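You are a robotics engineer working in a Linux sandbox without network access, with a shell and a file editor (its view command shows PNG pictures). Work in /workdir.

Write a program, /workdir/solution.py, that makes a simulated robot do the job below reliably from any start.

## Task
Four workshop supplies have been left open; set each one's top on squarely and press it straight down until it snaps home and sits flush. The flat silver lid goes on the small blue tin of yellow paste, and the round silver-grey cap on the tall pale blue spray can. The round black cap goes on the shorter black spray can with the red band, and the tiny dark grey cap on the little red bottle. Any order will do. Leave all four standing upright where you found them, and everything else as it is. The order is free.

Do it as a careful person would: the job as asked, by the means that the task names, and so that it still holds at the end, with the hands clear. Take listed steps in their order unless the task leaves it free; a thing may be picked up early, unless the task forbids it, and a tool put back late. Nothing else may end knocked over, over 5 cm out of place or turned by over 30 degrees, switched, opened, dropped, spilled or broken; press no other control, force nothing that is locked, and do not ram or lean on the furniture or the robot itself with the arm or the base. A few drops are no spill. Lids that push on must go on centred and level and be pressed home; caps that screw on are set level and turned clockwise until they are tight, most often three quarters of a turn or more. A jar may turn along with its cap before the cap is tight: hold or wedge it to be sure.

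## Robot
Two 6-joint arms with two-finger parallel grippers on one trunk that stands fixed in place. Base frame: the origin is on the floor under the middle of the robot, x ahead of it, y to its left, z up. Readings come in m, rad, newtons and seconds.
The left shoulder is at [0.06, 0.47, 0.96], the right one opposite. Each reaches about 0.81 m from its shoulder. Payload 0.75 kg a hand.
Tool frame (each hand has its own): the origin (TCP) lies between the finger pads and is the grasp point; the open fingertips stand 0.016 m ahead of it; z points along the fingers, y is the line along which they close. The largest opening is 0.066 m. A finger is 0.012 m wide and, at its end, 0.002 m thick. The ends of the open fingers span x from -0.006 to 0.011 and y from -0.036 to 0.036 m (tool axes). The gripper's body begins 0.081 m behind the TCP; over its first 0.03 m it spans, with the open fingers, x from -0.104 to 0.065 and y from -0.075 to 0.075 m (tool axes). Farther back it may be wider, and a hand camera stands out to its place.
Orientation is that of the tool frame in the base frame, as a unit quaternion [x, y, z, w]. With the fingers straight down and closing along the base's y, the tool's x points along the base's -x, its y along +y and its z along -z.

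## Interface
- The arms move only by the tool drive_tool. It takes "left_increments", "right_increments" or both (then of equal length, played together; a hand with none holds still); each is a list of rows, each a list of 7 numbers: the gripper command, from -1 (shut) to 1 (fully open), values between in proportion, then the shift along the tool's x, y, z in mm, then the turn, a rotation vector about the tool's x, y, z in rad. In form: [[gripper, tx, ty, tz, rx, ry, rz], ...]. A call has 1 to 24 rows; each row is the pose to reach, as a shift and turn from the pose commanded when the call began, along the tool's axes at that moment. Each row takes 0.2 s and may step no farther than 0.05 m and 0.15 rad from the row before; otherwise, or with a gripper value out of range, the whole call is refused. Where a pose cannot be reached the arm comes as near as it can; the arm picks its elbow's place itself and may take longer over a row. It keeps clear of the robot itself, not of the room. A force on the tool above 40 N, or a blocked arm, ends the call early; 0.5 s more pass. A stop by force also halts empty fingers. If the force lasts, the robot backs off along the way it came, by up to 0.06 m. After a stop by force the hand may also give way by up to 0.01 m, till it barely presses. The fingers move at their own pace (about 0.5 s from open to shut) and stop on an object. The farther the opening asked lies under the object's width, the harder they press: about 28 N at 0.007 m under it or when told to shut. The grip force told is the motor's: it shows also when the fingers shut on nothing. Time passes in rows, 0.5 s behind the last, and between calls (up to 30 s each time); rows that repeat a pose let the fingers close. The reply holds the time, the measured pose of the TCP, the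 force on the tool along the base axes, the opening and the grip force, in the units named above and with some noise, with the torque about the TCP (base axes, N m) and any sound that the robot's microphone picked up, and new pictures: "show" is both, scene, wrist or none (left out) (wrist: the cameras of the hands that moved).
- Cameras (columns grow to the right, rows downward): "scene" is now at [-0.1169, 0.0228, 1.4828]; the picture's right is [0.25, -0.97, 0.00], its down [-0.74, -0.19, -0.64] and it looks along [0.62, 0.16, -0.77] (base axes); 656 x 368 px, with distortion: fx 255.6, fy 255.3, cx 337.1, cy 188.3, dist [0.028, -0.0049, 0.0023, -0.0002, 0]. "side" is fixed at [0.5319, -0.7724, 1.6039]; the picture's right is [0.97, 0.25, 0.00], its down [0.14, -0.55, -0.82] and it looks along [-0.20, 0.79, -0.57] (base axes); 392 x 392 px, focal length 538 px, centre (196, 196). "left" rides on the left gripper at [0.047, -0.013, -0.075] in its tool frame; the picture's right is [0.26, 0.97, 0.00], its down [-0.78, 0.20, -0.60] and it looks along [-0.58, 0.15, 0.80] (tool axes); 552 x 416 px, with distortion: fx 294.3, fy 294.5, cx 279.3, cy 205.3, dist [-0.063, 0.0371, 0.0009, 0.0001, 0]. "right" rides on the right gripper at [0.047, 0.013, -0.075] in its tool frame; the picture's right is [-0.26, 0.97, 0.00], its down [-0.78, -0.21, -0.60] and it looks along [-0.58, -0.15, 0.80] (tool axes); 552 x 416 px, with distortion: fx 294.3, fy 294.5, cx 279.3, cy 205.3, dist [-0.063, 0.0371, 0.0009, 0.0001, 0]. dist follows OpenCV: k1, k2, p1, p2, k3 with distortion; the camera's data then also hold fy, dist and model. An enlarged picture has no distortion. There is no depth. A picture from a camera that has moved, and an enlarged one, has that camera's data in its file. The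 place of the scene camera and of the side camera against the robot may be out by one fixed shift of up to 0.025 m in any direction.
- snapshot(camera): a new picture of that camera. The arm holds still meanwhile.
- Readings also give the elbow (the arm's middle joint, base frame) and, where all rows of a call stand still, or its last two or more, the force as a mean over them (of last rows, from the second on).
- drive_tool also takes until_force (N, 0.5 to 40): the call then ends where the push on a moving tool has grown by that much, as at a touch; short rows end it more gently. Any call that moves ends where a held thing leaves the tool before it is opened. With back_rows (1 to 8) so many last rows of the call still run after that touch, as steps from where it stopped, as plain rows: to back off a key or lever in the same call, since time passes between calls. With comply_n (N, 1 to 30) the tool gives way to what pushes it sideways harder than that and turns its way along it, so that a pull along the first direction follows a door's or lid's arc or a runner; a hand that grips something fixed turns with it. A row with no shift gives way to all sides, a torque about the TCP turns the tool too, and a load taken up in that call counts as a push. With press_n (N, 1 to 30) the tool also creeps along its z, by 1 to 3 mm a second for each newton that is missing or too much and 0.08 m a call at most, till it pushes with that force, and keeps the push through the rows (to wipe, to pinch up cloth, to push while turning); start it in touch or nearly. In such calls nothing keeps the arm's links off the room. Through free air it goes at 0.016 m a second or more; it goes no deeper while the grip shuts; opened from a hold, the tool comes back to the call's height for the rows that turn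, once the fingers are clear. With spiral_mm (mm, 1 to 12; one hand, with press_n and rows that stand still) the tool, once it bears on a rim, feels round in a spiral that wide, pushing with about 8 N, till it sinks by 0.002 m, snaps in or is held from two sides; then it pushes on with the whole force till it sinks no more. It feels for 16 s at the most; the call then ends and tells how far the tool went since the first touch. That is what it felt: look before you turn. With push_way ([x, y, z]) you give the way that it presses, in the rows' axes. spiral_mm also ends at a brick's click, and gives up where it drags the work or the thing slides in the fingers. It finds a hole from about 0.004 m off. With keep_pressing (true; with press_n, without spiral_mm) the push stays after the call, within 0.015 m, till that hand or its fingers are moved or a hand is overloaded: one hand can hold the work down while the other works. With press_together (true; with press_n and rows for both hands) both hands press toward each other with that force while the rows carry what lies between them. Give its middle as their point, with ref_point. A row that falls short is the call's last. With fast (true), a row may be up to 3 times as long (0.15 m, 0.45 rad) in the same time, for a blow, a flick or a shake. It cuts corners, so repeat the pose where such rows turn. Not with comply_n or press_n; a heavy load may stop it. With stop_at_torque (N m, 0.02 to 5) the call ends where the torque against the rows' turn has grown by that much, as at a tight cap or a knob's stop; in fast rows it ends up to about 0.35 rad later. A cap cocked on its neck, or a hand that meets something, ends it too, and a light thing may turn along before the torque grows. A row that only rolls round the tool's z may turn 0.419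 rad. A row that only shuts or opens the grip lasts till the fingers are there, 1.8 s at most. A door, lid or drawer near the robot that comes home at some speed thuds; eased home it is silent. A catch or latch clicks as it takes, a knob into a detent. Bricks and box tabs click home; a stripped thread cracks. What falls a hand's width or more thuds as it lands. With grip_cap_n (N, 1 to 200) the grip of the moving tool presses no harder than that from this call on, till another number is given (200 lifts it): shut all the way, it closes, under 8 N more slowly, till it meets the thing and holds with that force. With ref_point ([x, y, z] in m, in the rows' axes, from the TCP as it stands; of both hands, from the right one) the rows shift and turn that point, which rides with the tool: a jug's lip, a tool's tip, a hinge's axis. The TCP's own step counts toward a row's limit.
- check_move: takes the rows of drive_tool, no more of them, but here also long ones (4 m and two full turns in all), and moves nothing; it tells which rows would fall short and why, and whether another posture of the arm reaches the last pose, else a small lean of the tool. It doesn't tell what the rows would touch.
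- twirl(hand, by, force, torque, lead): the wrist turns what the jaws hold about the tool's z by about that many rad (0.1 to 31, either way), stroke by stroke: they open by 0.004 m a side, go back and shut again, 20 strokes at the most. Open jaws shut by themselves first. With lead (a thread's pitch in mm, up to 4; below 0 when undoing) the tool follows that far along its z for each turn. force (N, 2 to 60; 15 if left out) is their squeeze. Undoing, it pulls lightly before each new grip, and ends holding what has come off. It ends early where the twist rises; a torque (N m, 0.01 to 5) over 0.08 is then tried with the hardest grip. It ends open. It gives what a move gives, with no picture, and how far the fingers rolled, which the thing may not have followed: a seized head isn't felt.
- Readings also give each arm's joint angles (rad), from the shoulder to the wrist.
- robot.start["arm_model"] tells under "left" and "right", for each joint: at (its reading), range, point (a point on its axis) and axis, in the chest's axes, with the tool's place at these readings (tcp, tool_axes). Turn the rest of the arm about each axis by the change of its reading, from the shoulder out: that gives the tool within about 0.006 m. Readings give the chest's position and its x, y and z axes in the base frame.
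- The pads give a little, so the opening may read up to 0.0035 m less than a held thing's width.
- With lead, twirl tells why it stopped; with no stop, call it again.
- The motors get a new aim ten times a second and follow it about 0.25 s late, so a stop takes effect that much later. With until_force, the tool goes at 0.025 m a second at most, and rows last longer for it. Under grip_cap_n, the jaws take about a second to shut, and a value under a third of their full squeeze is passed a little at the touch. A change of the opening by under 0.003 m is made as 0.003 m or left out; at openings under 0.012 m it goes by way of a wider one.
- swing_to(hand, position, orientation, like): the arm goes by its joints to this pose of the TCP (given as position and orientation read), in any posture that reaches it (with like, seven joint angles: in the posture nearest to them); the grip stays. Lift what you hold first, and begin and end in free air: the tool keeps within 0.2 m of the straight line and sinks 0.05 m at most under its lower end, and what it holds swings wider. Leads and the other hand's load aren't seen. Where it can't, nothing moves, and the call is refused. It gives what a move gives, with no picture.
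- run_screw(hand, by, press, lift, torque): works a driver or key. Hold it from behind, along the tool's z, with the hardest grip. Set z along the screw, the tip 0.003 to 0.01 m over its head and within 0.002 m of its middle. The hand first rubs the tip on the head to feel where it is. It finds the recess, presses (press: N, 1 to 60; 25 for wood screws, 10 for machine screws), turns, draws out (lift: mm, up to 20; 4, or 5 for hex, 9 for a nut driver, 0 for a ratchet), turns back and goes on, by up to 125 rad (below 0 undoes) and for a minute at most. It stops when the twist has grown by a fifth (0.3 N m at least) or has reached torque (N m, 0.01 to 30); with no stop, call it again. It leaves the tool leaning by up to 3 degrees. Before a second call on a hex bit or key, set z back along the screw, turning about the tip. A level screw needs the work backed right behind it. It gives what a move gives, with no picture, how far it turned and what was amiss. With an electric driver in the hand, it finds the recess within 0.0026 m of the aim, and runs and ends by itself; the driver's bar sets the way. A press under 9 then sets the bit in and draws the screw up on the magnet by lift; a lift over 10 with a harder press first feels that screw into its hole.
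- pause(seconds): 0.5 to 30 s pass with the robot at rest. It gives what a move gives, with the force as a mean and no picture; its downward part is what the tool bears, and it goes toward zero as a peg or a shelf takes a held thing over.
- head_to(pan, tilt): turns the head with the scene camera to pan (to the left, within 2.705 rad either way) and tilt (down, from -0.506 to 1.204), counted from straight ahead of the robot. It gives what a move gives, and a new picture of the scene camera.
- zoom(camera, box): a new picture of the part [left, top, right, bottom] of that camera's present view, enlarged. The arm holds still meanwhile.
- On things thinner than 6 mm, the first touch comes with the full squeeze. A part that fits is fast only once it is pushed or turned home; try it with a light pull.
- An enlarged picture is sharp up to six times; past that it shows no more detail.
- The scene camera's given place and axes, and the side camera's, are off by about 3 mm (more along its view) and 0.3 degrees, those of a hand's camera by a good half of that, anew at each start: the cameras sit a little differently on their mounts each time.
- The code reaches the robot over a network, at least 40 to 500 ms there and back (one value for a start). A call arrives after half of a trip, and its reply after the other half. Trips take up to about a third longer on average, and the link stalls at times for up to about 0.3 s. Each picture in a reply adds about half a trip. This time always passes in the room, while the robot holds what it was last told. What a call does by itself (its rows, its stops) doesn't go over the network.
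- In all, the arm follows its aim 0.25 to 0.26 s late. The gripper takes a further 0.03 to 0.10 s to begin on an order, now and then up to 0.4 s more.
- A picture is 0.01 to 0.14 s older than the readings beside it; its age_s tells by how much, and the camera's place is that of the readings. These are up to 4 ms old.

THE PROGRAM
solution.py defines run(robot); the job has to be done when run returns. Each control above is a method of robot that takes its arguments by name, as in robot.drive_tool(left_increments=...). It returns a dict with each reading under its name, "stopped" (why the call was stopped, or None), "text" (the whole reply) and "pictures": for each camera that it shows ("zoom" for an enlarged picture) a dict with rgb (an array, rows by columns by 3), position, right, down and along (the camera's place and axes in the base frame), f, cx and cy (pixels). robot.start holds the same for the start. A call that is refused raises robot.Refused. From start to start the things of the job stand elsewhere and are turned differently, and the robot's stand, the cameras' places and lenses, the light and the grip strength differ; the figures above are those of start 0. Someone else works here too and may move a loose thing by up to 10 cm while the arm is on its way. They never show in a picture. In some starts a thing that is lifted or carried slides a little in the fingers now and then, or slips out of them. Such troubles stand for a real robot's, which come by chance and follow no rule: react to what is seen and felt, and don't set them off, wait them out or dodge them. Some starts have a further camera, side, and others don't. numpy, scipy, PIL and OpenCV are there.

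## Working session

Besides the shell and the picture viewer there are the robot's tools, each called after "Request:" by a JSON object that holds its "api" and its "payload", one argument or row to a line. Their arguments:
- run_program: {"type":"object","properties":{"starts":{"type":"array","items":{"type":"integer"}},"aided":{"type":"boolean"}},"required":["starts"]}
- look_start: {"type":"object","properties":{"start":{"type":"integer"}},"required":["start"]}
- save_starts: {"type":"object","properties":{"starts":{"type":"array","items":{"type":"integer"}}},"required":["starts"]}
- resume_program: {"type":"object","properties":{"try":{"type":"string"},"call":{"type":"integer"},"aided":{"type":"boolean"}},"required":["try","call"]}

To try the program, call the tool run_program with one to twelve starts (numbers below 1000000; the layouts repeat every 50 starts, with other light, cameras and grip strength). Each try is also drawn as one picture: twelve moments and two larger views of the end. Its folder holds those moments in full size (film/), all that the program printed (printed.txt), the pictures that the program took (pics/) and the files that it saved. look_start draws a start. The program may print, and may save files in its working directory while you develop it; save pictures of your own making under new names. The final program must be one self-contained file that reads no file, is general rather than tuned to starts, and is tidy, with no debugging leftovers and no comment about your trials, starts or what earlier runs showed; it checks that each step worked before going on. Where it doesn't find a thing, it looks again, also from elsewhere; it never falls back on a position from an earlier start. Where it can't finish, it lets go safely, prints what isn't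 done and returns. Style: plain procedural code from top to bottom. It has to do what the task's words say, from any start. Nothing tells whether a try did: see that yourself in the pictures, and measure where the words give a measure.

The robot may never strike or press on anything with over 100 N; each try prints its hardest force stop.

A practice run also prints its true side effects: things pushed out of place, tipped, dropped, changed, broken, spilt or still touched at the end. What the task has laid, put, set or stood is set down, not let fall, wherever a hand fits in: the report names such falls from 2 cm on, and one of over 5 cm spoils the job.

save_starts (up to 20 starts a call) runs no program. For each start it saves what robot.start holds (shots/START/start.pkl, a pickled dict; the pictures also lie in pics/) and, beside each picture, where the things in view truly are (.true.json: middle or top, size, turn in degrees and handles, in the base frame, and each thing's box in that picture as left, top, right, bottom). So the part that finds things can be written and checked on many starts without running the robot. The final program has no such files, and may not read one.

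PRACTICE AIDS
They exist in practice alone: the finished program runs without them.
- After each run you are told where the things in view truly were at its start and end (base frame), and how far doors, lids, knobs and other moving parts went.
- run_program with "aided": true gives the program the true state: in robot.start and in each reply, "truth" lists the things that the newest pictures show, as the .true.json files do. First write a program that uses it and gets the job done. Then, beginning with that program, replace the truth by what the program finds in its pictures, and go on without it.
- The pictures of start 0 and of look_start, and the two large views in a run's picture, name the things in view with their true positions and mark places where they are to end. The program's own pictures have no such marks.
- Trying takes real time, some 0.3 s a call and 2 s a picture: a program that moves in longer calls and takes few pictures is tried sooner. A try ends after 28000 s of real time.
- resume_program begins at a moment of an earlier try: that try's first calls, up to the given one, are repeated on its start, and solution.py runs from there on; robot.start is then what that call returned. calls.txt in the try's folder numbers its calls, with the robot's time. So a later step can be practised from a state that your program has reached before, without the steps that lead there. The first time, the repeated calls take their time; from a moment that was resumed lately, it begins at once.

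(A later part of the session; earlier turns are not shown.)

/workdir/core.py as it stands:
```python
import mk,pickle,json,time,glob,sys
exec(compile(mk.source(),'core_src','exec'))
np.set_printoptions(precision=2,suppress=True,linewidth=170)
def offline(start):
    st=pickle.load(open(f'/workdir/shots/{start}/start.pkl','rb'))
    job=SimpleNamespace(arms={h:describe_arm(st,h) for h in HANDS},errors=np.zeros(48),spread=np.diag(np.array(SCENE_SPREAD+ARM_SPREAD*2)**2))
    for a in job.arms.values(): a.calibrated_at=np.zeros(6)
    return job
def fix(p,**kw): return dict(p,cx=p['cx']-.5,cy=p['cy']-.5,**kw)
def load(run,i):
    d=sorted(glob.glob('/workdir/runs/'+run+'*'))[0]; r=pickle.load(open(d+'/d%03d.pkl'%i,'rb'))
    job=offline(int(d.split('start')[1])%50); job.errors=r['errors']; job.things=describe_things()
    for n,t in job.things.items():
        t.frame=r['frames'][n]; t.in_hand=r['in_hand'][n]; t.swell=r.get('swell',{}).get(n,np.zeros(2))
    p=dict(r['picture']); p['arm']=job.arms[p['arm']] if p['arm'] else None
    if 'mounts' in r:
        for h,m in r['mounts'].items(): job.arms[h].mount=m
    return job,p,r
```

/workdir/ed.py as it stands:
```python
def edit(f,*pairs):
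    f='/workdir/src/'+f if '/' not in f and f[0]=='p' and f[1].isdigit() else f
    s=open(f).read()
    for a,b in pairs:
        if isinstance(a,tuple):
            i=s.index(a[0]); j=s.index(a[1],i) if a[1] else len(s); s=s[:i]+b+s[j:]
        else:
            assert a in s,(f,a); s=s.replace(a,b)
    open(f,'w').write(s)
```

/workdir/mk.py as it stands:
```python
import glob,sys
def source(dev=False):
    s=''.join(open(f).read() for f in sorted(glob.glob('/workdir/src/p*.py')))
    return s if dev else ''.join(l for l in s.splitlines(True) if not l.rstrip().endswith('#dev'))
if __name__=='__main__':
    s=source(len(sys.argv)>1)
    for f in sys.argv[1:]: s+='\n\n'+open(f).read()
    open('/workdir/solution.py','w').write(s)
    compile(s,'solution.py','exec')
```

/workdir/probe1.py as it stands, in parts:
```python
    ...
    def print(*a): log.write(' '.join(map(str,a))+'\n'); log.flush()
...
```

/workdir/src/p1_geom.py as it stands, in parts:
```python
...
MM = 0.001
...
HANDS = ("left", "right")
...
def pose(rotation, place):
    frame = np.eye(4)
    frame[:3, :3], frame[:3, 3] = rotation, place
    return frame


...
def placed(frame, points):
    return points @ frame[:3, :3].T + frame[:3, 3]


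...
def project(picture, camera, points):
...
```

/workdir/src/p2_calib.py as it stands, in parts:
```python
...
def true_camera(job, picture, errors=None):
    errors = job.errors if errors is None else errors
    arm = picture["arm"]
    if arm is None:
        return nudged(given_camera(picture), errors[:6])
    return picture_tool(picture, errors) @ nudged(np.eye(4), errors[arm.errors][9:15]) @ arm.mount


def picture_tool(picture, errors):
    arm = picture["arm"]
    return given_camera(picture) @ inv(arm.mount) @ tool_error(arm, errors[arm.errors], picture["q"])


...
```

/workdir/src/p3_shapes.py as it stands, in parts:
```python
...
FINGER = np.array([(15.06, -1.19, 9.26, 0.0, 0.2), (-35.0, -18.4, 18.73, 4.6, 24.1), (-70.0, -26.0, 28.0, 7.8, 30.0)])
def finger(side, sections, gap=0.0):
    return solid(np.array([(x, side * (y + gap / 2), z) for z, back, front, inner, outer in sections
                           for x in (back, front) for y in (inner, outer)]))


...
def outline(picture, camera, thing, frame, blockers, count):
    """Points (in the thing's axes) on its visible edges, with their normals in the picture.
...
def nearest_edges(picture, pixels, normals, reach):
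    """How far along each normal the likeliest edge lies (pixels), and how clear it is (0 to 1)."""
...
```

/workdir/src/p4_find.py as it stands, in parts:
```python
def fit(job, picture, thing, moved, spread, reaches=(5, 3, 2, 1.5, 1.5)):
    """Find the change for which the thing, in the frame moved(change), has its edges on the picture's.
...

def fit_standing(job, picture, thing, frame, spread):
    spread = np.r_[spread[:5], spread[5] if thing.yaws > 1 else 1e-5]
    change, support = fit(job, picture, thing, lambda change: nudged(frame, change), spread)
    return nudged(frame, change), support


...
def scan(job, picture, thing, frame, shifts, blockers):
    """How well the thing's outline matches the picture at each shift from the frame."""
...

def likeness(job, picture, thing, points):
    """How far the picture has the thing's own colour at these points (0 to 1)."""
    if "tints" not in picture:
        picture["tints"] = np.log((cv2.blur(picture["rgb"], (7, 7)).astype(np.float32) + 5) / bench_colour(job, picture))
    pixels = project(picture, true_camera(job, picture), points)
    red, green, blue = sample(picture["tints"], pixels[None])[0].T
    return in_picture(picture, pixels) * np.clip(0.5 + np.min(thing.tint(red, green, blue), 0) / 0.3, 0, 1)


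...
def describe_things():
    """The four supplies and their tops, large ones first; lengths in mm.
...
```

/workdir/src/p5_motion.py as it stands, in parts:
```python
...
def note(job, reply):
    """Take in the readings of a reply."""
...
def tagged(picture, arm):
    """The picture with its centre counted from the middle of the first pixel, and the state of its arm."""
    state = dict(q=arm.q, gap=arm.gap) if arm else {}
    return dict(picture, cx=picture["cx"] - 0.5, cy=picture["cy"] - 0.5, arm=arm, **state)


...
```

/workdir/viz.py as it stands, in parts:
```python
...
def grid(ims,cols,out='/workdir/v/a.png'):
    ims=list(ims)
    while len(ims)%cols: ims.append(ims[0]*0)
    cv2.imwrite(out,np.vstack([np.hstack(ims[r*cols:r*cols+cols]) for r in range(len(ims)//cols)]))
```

View /workdir/start0/pics/000_scene.png

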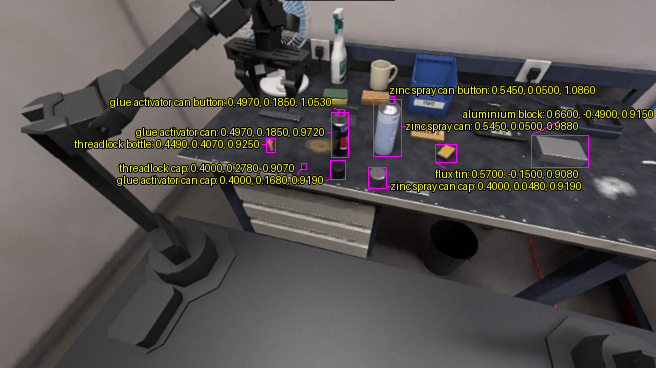

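```bash
cd /workdir && grep -v step runs/015_start6/log.txt | sed -n '11,60p' | cut -c1-250; ls runs/015_start6 | grep -v '^d0'; cat truth.py t24.py
```

```text
== silver cap left 48.00 30.00 140.96 19.33
 look 1 1 0.84 [ 0.4  0.3 -0.2 -0.   0.  -0. ] [398.5  38.4 899.7] silver ca:[400  38 919] t0 y-90.0
 look 2 1 0.84 [-0.4 -0.3 -0.  -0.   0.1 -0. ] [398.1  38.2 899.7] silver ca:[400  38 919] t0 y-90.0
 off [ 0.  -0.4 -0.9  0.3 -0.1 -0.7] F [ 11.1 -26.3  -2.4]
 look 3 1 0.80 [ 0.  -0.   0.3  0.  -0.1 -0. ] [398.1  38.1 900. ] silver ca:[400  38 919] t0 y-90.0
 held 4 1 0.78 0.00 slip [ 1.3 -0.7 -2.5  0.3 -0.1 -0.2] base [0. 0. 0. 0. 0. 0.] REL [-127.4  -10.5    1.3   -0.2    0.3    0. ] swell [-6.2  3.7] gap 46.40 silver ca:[400  37 920] t0 y-90.0 blue can:[524  47 988] t0 y-144.0
 held 5 1 0.74 0.00 slip [ 1.5 -0.1  0.6  0.1  0.3 -0.1] base [0. 0. 0. 0. 0. 0.] REL [-128.   -10.6   18.4   -0.     0.7    0. ] swell [-6.5 12.5] gap 46.40 silver ca:[400  38 939] t0 y-90.0 blue can:[524  47 988] t0 y-144.0
 held 6 1 0.74 0.56 slip [ 0.   0.1  0.1 -0.1 -0.3  0.2] base [-2.1 -0.6  0.   0.   0.   0. ] REL [  4.6   2.4 206.9  -0.4  -0.5   0. ] swell [-6.4 11.9] gap 46.40 silver ca:[ 530   48 1127] t1 y-165.0 blue can:[524  47 988] t0 y-144.0
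 held 7 1 0.73 0.59 slip [-0.1 -0.1 -0.4  0.1  0.2  0. ] base [-0.  -0.3 -0.2 -0.   0.   0. ] REL [ -0.3   0.1 200.5  -0.3  -0.2   0. ] swell [-3.2 10.3] gap 48.00 silver ca:[ 526   45 1121] t0 y-165.0 blue can:[524  47 988] t0 y-144.0
 held 8 1 0.73 0.70 slip [-0.  -0.  -0.1  0.  -0.   0.1] base [ 0.6  0.3  0.3  0.  -0.  -0. ] REL [ -0.1  -0.  188.3   0.4   0.4   0. ] swell [-3.2 10.2] gap 48.00 silver ca:[ 527   45 1109] t0 y-165.0 blue can:[524  47 988] t0 y-144.0
 held 9 1 0.73 0.00 slip [ 0.   0.  -0.   0.1  0.2  0. ] base [-0.1  0.2  0.4 -0.   0.  -0. ] REL [  0.6  -1.  177.7  -0.7   0.4   0. ] swell [-3.2 10.4] gap 48.00 silver ca:[ 527   44 1098] t1 y-165.0 blue can:[524  47 988] t0 y-145.0
 held 10 1 0.72 0.00 slip [ 0.3 -0.  -0.5  0.   0.2  0.1] base [ 0.   0.  -0.4  0.   0.   0. ] REL [  0.1  -0.4 180.2  -0.7   0.4   0. ] swell [-4.  10.2] gap 47.60 silver ca:[ 527   45 1100] t1 y-165.0 blue can:[524  47 988] t0 y-145.0
 held 11 1 0.73 0.42 slip [ 0.3 -0.1 -0.6  0.1  1.1 -0. ] base [ 1.5 -1.6  0.1  0.   0.  -0. ] REL [ -1.6   1.8 171.5   1.   -0.7   0. ] swell [-4.   9.5] gap 47.60 silver ca:[ 527   45 1092] t1 y-165.0 blue can:[526  46 989] t1 y-145.0
 end silver ca:[ 524   47 1091] t0 y-165.0 blue can:[524  47 988] t0 y-145.0
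== tiny cap left 12.00 225.00 438.80 26.51
 look 12 1 0.82 [ 0.1  0.1  0.  -0.   0.  -0. ] [398.3 268.4 900. ] tiny cap:[400 268 907] t0 y-90.0
 look 13 1 0.75 [-0.1 -0.2 -0.  -0.  -0.   0. ] [398.2 268.2 900. ] tiny cap:[400 268 907] t0 y-90.0
 off [0.3 0.1 0.5 0.5 0.4 0. ] F [-7.7  4.9  1. ]
 look 14 1 0.81 [ 0.1  0.1 -0.1  0.   0.  -0. ] [398.2 268.4 899.9] tiny cap:[400 268 907] t0 y-90.0
 held 15 1 0.21 0.00 slip [ 0.2  0.5  0.1 -0.3 -0.2  0.1] base [0. 0. 0. 0. 0. 0.] REL [26.3 33.9 -0.3 -0.1  0.4  0. ] swell [-0.  -0.4] gap 15.60 tiny cap:[402 267 912] t2 y-92.0 bottle:[376 233 925] t0 y-29.0
 held 16 1 0.14 0.00 slip [-0.2  0.   0.   0.  -0.4 -0. ] base [0. 0. 0. 0. 0. 0.] REL [24.2 34.8 18.7  0.6  0.5  0. ] swell [ 0.  -0.5] gap 15.60 tiny cap:[399 268 931] t3 y-92.0 bottle:[376 233 925] t0 y-29.0
 held 17 1 0.25 0.78 slip [-1.5 -0.5  0.1  0.2 -1.3 -0.1] base [-0.2 -0.3 -0.2  0.  -0.  -3. ] REL [ 2.4 -1.3 72.3 -1.3  1.6  0. ] swell [-0.  -1.1] gap 15.60 tiny cap:[378 232 984] t3 y6.0 bottle:[376 233 925] t0 y-29.0
 held 18 1 0.60 0.68 slip [-1.8  0.6 -2.  -0.4  2.   0.1] base [ 0.1 -0.2 -0.2  0.   0.   0.4] REL [ 1.8 -0.  60.7  1.9 -2.   0. ] swell [-0.  1.] gap 15.60 tiny cap:[376 234 970] t4 y2.0 bottle:[376 233 925] t0 y-29.0
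 held 19 1 0.72 0.69 slip [ 0.1  0.  -0.5  0.3  0.5 -0.1] base [-0.3  0.3  1.3 -0.1  0.  -0.2] REL [ 0.3  0.1 51.2  0.3  0.3  0. ] swell [0.  2.2] gap 15.60 tiny cap:[374 234 962] t3 y3.0 bottle:[376 233 925] t0 y-29.0
 held 20 1 0.82 0.75 slip [ 0.1  0.  -0.5  0.6 -0.9 -0.1] base [-0.3  0.1 -0.1 -0.  -0.   1. ] REL [-0.  -1.1 47.2 -0.1  0.7  0. ] swell [0.  3.7] gap 15.60 tiny cap:[374 233 957] t2 y2.0 bottle:[376 233 925] t0 y-29.0
 held 21 1 0.91 0.76 slip [ 0.1 -0.1 -0.1  0.4 -0.1 -0.1] base [ 0.   0.1  0.   0.  -0.   0.7] REL [ 0.  -1.5 47.3  0.   1.1  0. ] swell [0.  4.2] gap 14.80 tiny cap:[374 233 957] t2 y2.0 bottle:[376 233 925] t0 y-29.0
 held 22 1 0.98 0.65 slip [ 0.   0.1 -0.1 -0.   0.1  0. ] base [-0.4  0.8 -1.   0.1 -0.1 -0.3] REL [ 0.9 -0.8 39.5 -0.1  0.1  0. ] swell [0.  4.2] gap 14.80 tiny cap:[374 234 949] t1 y4.0 bottle:[375 234 925] t2 y-29.0
 end tiny cap:[375 234 949] t0 y-1.0 bottle:[375 234 925] t0 y-29.0
== lid right 0.00 89.83 728.65 34.34
 look 23 1 0.93 [ 1.3 -0.1 -1.2 -0.   0.   0.1] [397.8 -81.8 898.9] lid:[400 -82 902] t0 y-90.0
 look 24 1 0.94 [0.1 0.  0.  0.1 0.  0.2] [397.8 -81.8 899. ] lid:[400 -82 902] t0 y-90.0
 off [-0.2 -0.1  0.9  0.3  0.2  0.4] F [-0.1  0.  16. ]
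 look 25 1 0.92 [ 0.1  0.2 -0.   0.   0.  -0.1] [398.  -81.6 898.9] lid:[400 -82 902] t0 y-90.0
 held 26 1 0.79 0.00 slip [-0.2 -0.3  1.5  0.5  1.5  0.3] base [0. 0. 0. 0. 0. 0.] REL [-55.1  78.8  -1.7  -0.5   1.4 -40.4] swell [-0.1 -0.3] gap 59.20 lid:[400 -82 902] t0 y-90.0 tin:[ 456 -159  908] t0 y-50.0
 held 27 1 0.55 0.00 slip [ 1.7  0.1  0.3 -0.1  0.4  0.2] base [0. 0. 0. 0. 0. 0.] REL [-53.9  76.7  13.8  -0.4   2.2 -40.7] swell [ 0.  -0.3] gap 22.40 lid:[400 -82 902] t0 y-90.0 tin:[ 456 -159  908] t0 y-50.0
 held 28 1 0.61 0.98 slip [ 0.5 -0.6  0.3  0.3  0.2 -0. ] base [ 0.1  0.2 -0.5 -0.   0.  -0.1] REL [ 1.3  2.7 32.   0.1  0.1  0. ] swell [-0.  -0.4] gap 0.00 lid:[400 -82 902] t0 y-90.0 tin:[ 456 -159  908] t0 y-50.0
 held 29 1 0.60 0.99 slip [-1.6 -1.5  0.8  0.6 -2.  -0.1] base [-0.1 -0.1  0.1  0.   0.   0. ] REL [-0.6  2.9 24.6  0.4 -2.4 -0. ] swell [-0.1 -0.5] gap 0.00 lid:[400 -82 902] t0 y-90.0 tin:[ 456 -159  908] t0 y-50.0
 held 30 1 0.62 0.98 slip [ 1.4 -1.1  1.1  0.4 -0.3  0.1] base [-0.1  0.1 -0.1  0.   0.   0. ] REL [ 1.3  0.5 20.9 -0.   0.4  0.2] swell [-0.1 -0.7] gap 0.00 lid:[400 -82 902] t0 y-90.0 tin:[ 456 -159  908] t0 y-50.0
 held 31 1 0.65 0.99 slip [ 1.8 -0.2 -0.2  0.2  1.7 -0. ] base [ 0.1 -0.1  0.1 -0.  -0.   0. ] REL [ 1.4  0.7 20.1 -1.   1.7 -0. ] swell [ 0.  -0.7] gap 0.00 lid:[400 -82 902] t0 y-90.0 tin:[ 456 -159  908] t0 y-50.0
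 held 32 1 0.65 0.99 slip [-0.   0.4 -0.1 -0.2  0.2  0.1] base [-0.  -0.  -0.1  0.  -0.  -0. ] REL [ 1.6  0.7 20.5 -1.1  1.9 -0.1] swell [ 0.  -0.7] gap 0.00 lid:[400 -82 902] t0 y-90.0 tin:[ 456 -159  908] t0 y-50.0
 held 33 1 0.70 0.98 slip [-0.7 -0.   3.2 -0.3 -3.8 -0.1] base [ 0.1  1.3 -0.2 -0.   0.   0.1] REL [-0.7  1.   9.7  2.6 -2.7  0. ] swell [-0.2 -1.2] gap 0.00 lid:[400 -82 902] t0 y-90.0 tin:[ 456 -158  908] t0 y-50.0
 end lid:[400 -82 902] t0 y-90.0 tin:[ 472 -145  908] t0 y-50.0
980.01 42.56
calls.txt
film
film.png
log.txt
pics
printed.txt
solution.py
import json,numpy as np
NAMES={'flux tin':'tin','zinc spray can':'blue can','glue activator can':'black can','threadlock bottle':'bottle','zinc spray can cap':'silver cap','glue activator can cap':'black cap','flux tin lid':'lid','threadlock cap':'tiny cap'}
def truth(s):
    th={}
    for c in ['scene','side','left','right']:
        try: j=json.load(open(f'/workdir/shots/{s%50}/pics/000_{c}.true.json'))
        except: continue
        for t in j['things']:
            if t['name'] in NAMES: th[NAMES[t['name']]]=np.r_[t['centre'][:2],t['yaw']]
    row={'lid':0,'silver cap':.12,'black cap':.24,'tiny cap':.35}
    if s%50==3: th['lid']=np.array([.45,-.259,-90])
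    k=[n for n in row if n in th][0]
    for n in row: th.setdefault(n,th[k]+[0,row[n]-row[k],0])
    return th
from core import *
from truth import truth
for s in (5,9,22,28):
    job=offline(s); job.things=describe_things(); tr=truth(s); print(s,{k:v for k,v in tr.items()})
    for n,th in job.things.items(): th.frame=standing(*tr[n][:2],tr[n][2]*DEG)
    top=job.things['lid']
    for arm in job.arms.values():
      for what,th,hs,op in (('pick',top,(0,.01),.05),('set',top.base,(top.seat,.025),.046)):
        for way in headings(th,top):
          o=''
          for pitch in range(-50,61,10):
            grip=grip_frame(top,pitch*DEG); q=joints_for(job,arm,[shifted(standing(*th.frame[:2,3],way),UP*h)@grip for h in hs])
            a=awkwardness(arm,q).max(); room=clearance(job,arm,q,op,(th,),None if th is top else (top,inv(grip))).min()
            o+='%5s'%('%.0f'%(room/MM) if np.isfinite(a) else '-' if (q[:,2]-arm.bend).min()<.15 else 'w' if q[:,4].min()<.2 else 'L')
          print(arm.name[0],what.ljust(4),'%4.0f'%(way/DEG),o)
```

```bash
cd /workdir && python - <<'E'
from ed import edit
edit('p4_find.py',('''def fit_standing(''','''def seat_camera(job, picture):
    """Refine where a hand's camera sits against the fingers, from their own outline."""
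    seat, tool = picture["arm"].errors[9:12], picture_tool(picture, job.errors)
    parts = [finger(side, FINGER[:2], picture["gap"]) for side in (-1, 1)]
    change, support = fit(job, picture, SimpleNamespace(name="fingers", parts=parts, lifted=parts),
                          lambda change: tool @ pose(np.eye(3), change), np.full(3, 2 * MM), (10, 8, 6, 4, 3, 2, 1.5, 1.5))
    job.dbg = change, support  #dev
    if support > 0.55:
        gain = job.spread[:, seat] @ inv(job.spread[np.ix_(seat, seat)] + np.eye(3) * (0.6 * MM) ** 2)
        job.errors, job.spread = job.errors - gain @ change, job.spread - gain @ job.spread[seat]


def fit_standing('''))
E
cat > t26.py <<'E'
import mk
from core import *
exec(compile(mk.source(True),'core_src','exec'))
R=[]
for s in range(30):
    job=offline(s); job.things=describe_things(); st=pickle.load(open(f'shots/{s}/start.pkl','rb')); note(job,st)
    for h,arm in job.arms.items():
        p=tagged(st['pictures'][h],arm); seat_camera(job,p); a=job.dbg; seat_camera(job,p); b=job.dbg
        R.append(np.r_[a[0]/MM,a[1],b[0]/MM,b[1],arm.gap/MM])
R=np.array(R); print(R[:14]); print(R.mean(0),R.std(0),np.sort(R[:,3])[:10])
E
python t26.py
```

```text
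[[-0.16 -0.9   0.35  0.11 -0.16 -0.9   0.35  0.11 65.9 ]
 [ 0.4   0.08  1.16  0.13  0.4   0.08  1.16  0.13 65.9 ]
 [ 0.52  0.12  1.12  0.11  0.52  0.12  1.12  0.11 65.9 ]
 [-0.25 -0.95  0.49  0.14 -0.25 -0.95  0.49  0.14 65.9 ]
 [ 0.33 -0.53  1.33  0.15  0.33 -0.53  1.33  0.15 66.  ]
 [ 0.34  1.61  0.9   0.14  0.34  1.61  0.9   0.14 66.  ]
 [-0.38 -0.18 -0.07  0.18 -0.38 -0.18 -0.07  0.18 66.  ]
 [-0.21  0.2   0.11  0.11 -0.21  0.2   0.11  0.11 66.  ]
 [-0.39  0.72 -0.14  0.15 -0.39  0.72 -0.14  0.15 66.  ]
 [-0.11  1.46  0.39  0.14 -0.11  1.46  0.39  0.14 66.  ]
 [-0.06 -0.42 -0.74  0.13 -0.06 -0.42 -0.74  0.13 65.9 ]
 [ 0.27  2.3   0.22  0.12  0.27  2.3   0.22  0.12 65.9 ]
 [ 0.67 -0.12  0.98  0.12  0.67 -0.12  0.98  0.12 66.  ]
 [ 0.2   0.42  1.39  0.14  0.2   0.42  1.39  0.14 66.  ]]
[-0.06  0.04  0.09  0.12 -0.06  0.04  0.09  0.12 65.95] [0.51 0.88 0.73 0.02 0.51 0.88 0.73 0.02 0.06] [0.07 0.08 0.09 0.09 0.1  0.1  0.1  0.1  0.1  0.1 ]
```

```bash
cd /workdir && sed -i 's|finger(side, FINGER\[:2\], picture\["gap"\])|finger(side, FINGER[:2], picture["gap"] / MM)|' src/p4_find.py && python t26.py
```

```text
[[-0.21 -1.66  0.51  0.48 -0.21 -1.66  0.51  0.48 65.9 ]
 [ 2.53  0.07 -3.46  0.57  0.32  0.04 -0.74  0.58 65.9 ]
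 [-0.62 -1.38  0.9   0.46 -0.62 -1.38  0.9   0.46 65.9 ]
 [ 0.16  0.18  1.96  0.49  0.16  0.18  1.96  0.49 65.9 ]
 [ 0.13  0.55 -2.77  0.53  0.13  0.55 -2.77  0.53 66.  ]
 [ 0.75 -1.18  0.87  0.51  0.75 -1.18  0.87  0.51 66.  ]
 [-2.17 -1.06 -1.29  0.51 -2.17 -1.06 -1.29  0.51 66.  ]
 [-0.25 -0.61 -0.03  0.51 -0.25 -0.61 -0.03  0.51 66.  ]
 [-0.19  0.35 -2.32  0.47 -0.19  0.35 -2.32  0.47 66.  ]
 [-0.36  2.06 -1.64  0.51 -0.36  2.06 -1.64  0.51 66.  ]
 [ 2.49 -0.16 -1.33  0.5   2.49 -0.16 -1.33  0.5  65.9 ]
 [ 1.42  0.23 -1.48  0.54  1.42  0.23 -1.48  0.54 65.9 ]
 [-0.93 -0.72 -1.76  0.39 -0.93 -0.72 -1.76  0.39 66.  ]
 [ 0.12  1.22  2.35  0.54  0.12  1.22  2.35  0.54 66.  ]]
[ 0.05 -0.24 -0.23  0.49  0.02 -0.26 -0.21  0.49 65.95] [1.46 1.13 1.54 0.05 1.42 1.09 1.45 0.05 0.06] [0.28 0.34 0.39 0.4  0.4  0.41 0.42 0.43 0.44 0.46]
```

```bash
cd /workdir && cat > t27.py <<'E'
import mk
from core import *
exec(compile(mk.source(True),'core_src','exec'))
ims=[]
for s in (0,6,3):
  for h in HANDS:
    job=offline(s); job.things=describe_things(); st=pickle.load(open(f'shots/{s}/start.pkl','rb')); note(job,st); arm=job.arms[h]
    p=tagged(st['pictures'][h],arm); seat_camera(job,p); c=job.dbg[0]; job.errors*=0
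    parts=[finger(side, FINGER[:2], p["gap"]/MM) for side in (-1, 1)]; th=SimpleNamespace(name='fingers',parts=parts,lifted=parts)
    fr=picture_tool(p,job.errors)@pose(np.eye(3),c); cam=true_camera(job,p)
    im=(255*(p['rgb'][:,:,::-1]/255.)**.55).astype(np.uint8).copy()
    pts,n=outline(p,cam,th,fr,[],200); px=project(p,cam,placed(fr,pts)); d,cl=nearest_edges(p,px,n,1.5)
    for (u,v),g in zip(px,cl*np.exp(-.5*(d/1.2)**2)): cv2.circle(im,(int(u*16),int(v*16)),16,(0,int(255*g),int(255*(1-g))),-1,cv2.LINE_AA,4)
    ims.append(im[60:])
cv2.imwrite('v/a.png',np.vstack([np.hstack(ims[:2]),np.hstack(ims[2:4])]))
E
python t27.py
```

```text
(no output)
```

View /workdir/v/a.png

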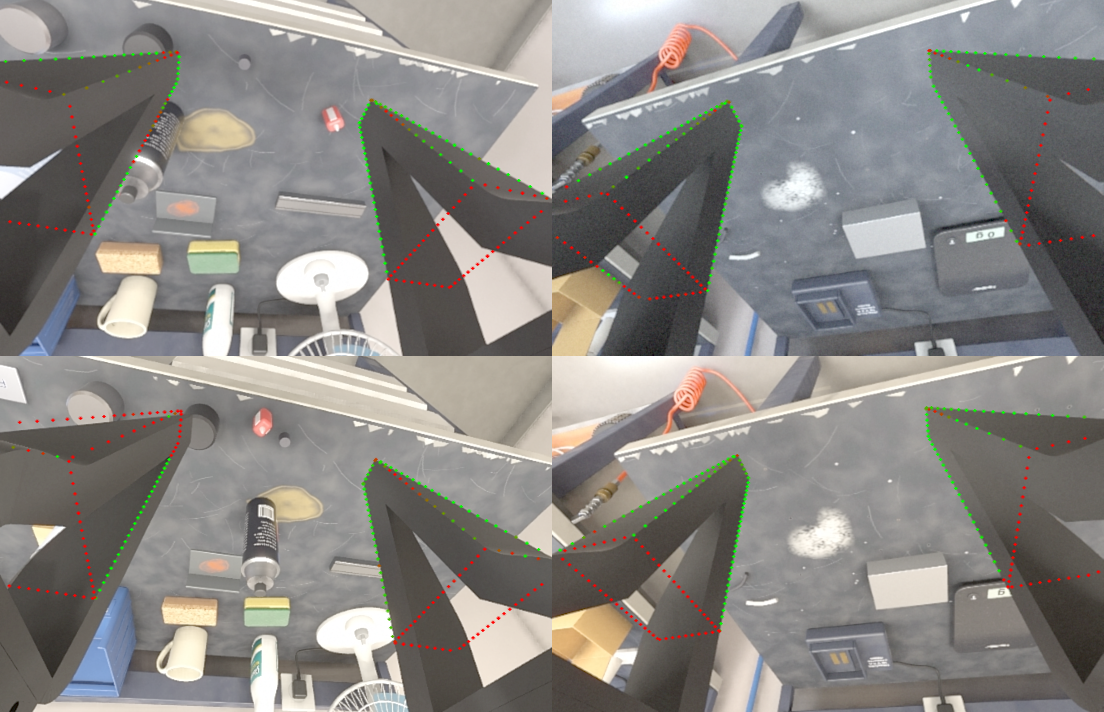

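```bash
cd /workdir && python - <<'E'
from ed import edit
edit('p4_find.py',(('def seat_camera(','def fit_standing('),''),
('def likeness(','''def grid(reach, step, axes):
    """Shifts of up to reach along the axes that are marked with 1."""
    return np.stack(np.meshgrid(*[np.arange(-reach * used, reach * used + step / 2, step) for used in axes]), -1).reshape(-1, 3)


def seat_camera(job, picture):
    """Refine where a hand's camera sits against the fingers, from their own outline."""
    seat, tool = picture["arm"].errors[9:12], picture_tool(picture, job.errors)
    parts = [finger(side, FINGER[:2], picture["gap"] / MM) for side in (-1, 1)]
    for part in parts:
        at_tip = part.edges[..., 2].max(1) > 0
        part.edges, part.sides, part.sharp = part.edges[at_tip], part.sides[at_tip], False
    fingers, shifts = SimpleNamespace(name="fingers", parts=parts, lifted=parts), grid(6 * MM, 0.75 * MM, (1, 1, 1))
    rough = shifts[np.argmax(scan(job, picture, fingers, tool, shifts @ tool[:3, :3].T, []))]
    change, support = fit(job, picture, fingers, lambda change: tool @ pose(np.eye(3), rough + change), np.full(3, 2 * MM))
    job.dbg = rough + change, support  #dev
    if support > 0.65:
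        gain = job.spread[:, seat] @ inv(job.spread[np.ix_(seat, seat)] + np.eye(3) * (0.6 * MM) ** 2)
        job.errors, job.spread = job.errors - gain @ (rough + change), job.spread - gain @ job.spread[seat]


def likeness('''))
E
time python t26.py
```

```text
[[-0.2  -1.67  0.53  0.85 -0.01 -0.14  0.03  0.85 65.9 ]
 [ 2.66  0.1  -3.96  0.95  0.23  0.01 -0.37  0.96 65.9 ]
 [-0.7  -1.37  1.39  0.88 -0.05 -0.11  0.08  0.88 65.9 ]
 [ 0.23  0.13  2.97  0.84 -0.06  0.03 -0.31  0.85 65.9 ]
 [ 0.21  0.56 -3.13  0.96  0.04  0.04 -0.35  0.96 66.  ]
 [ 0.77 -1.23  1.13  0.87  0.06 -0.1   0.12  0.87 66.  ]
 [-2.16 -1.07 -1.39  0.95 -0.17 -0.09 -0.15  0.95 66.  ]
 [-0.22 -0.62 -0.04  0.85 -0.03 -0.06  0.06  0.85 66.  ]
 [-0.1   0.33 -2.75  0.92 -0.02  0.03 -0.19  0.92 66.  ]
 [-0.3   2.08 -1.92  0.86 -0.03  0.17 -0.12  0.86 66.  ]
 [ 2.56 -0.17 -1.59  0.93  0.2  -0.01 -0.08  0.93 65.9 ]
 [ 1.48  0.22 -1.4   0.91  0.12  0.02 -0.24  0.91 65.9 ]
 [-3.41  1.92  3.9   0.94 -0.25  0.15  0.18  0.94 66.  ]
 [ 0.07  1.21  2.75  0.95  0.01  0.1   0.19  0.95 66.  ]]
[-0.09 -0.11 -0.01  0.91 -0.01 -0.01 -0.02  0.91 65.95] [1.69 1.23 2.04 0.04 0.14 0.1  0.18 0.04 0.06] [0.75 0.83 0.84 0.85 0.85 0.85 0.85 0.86 0.87 0.87]
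real	0m6.520s
user	0m5.991s
sys	0m0.899s
```

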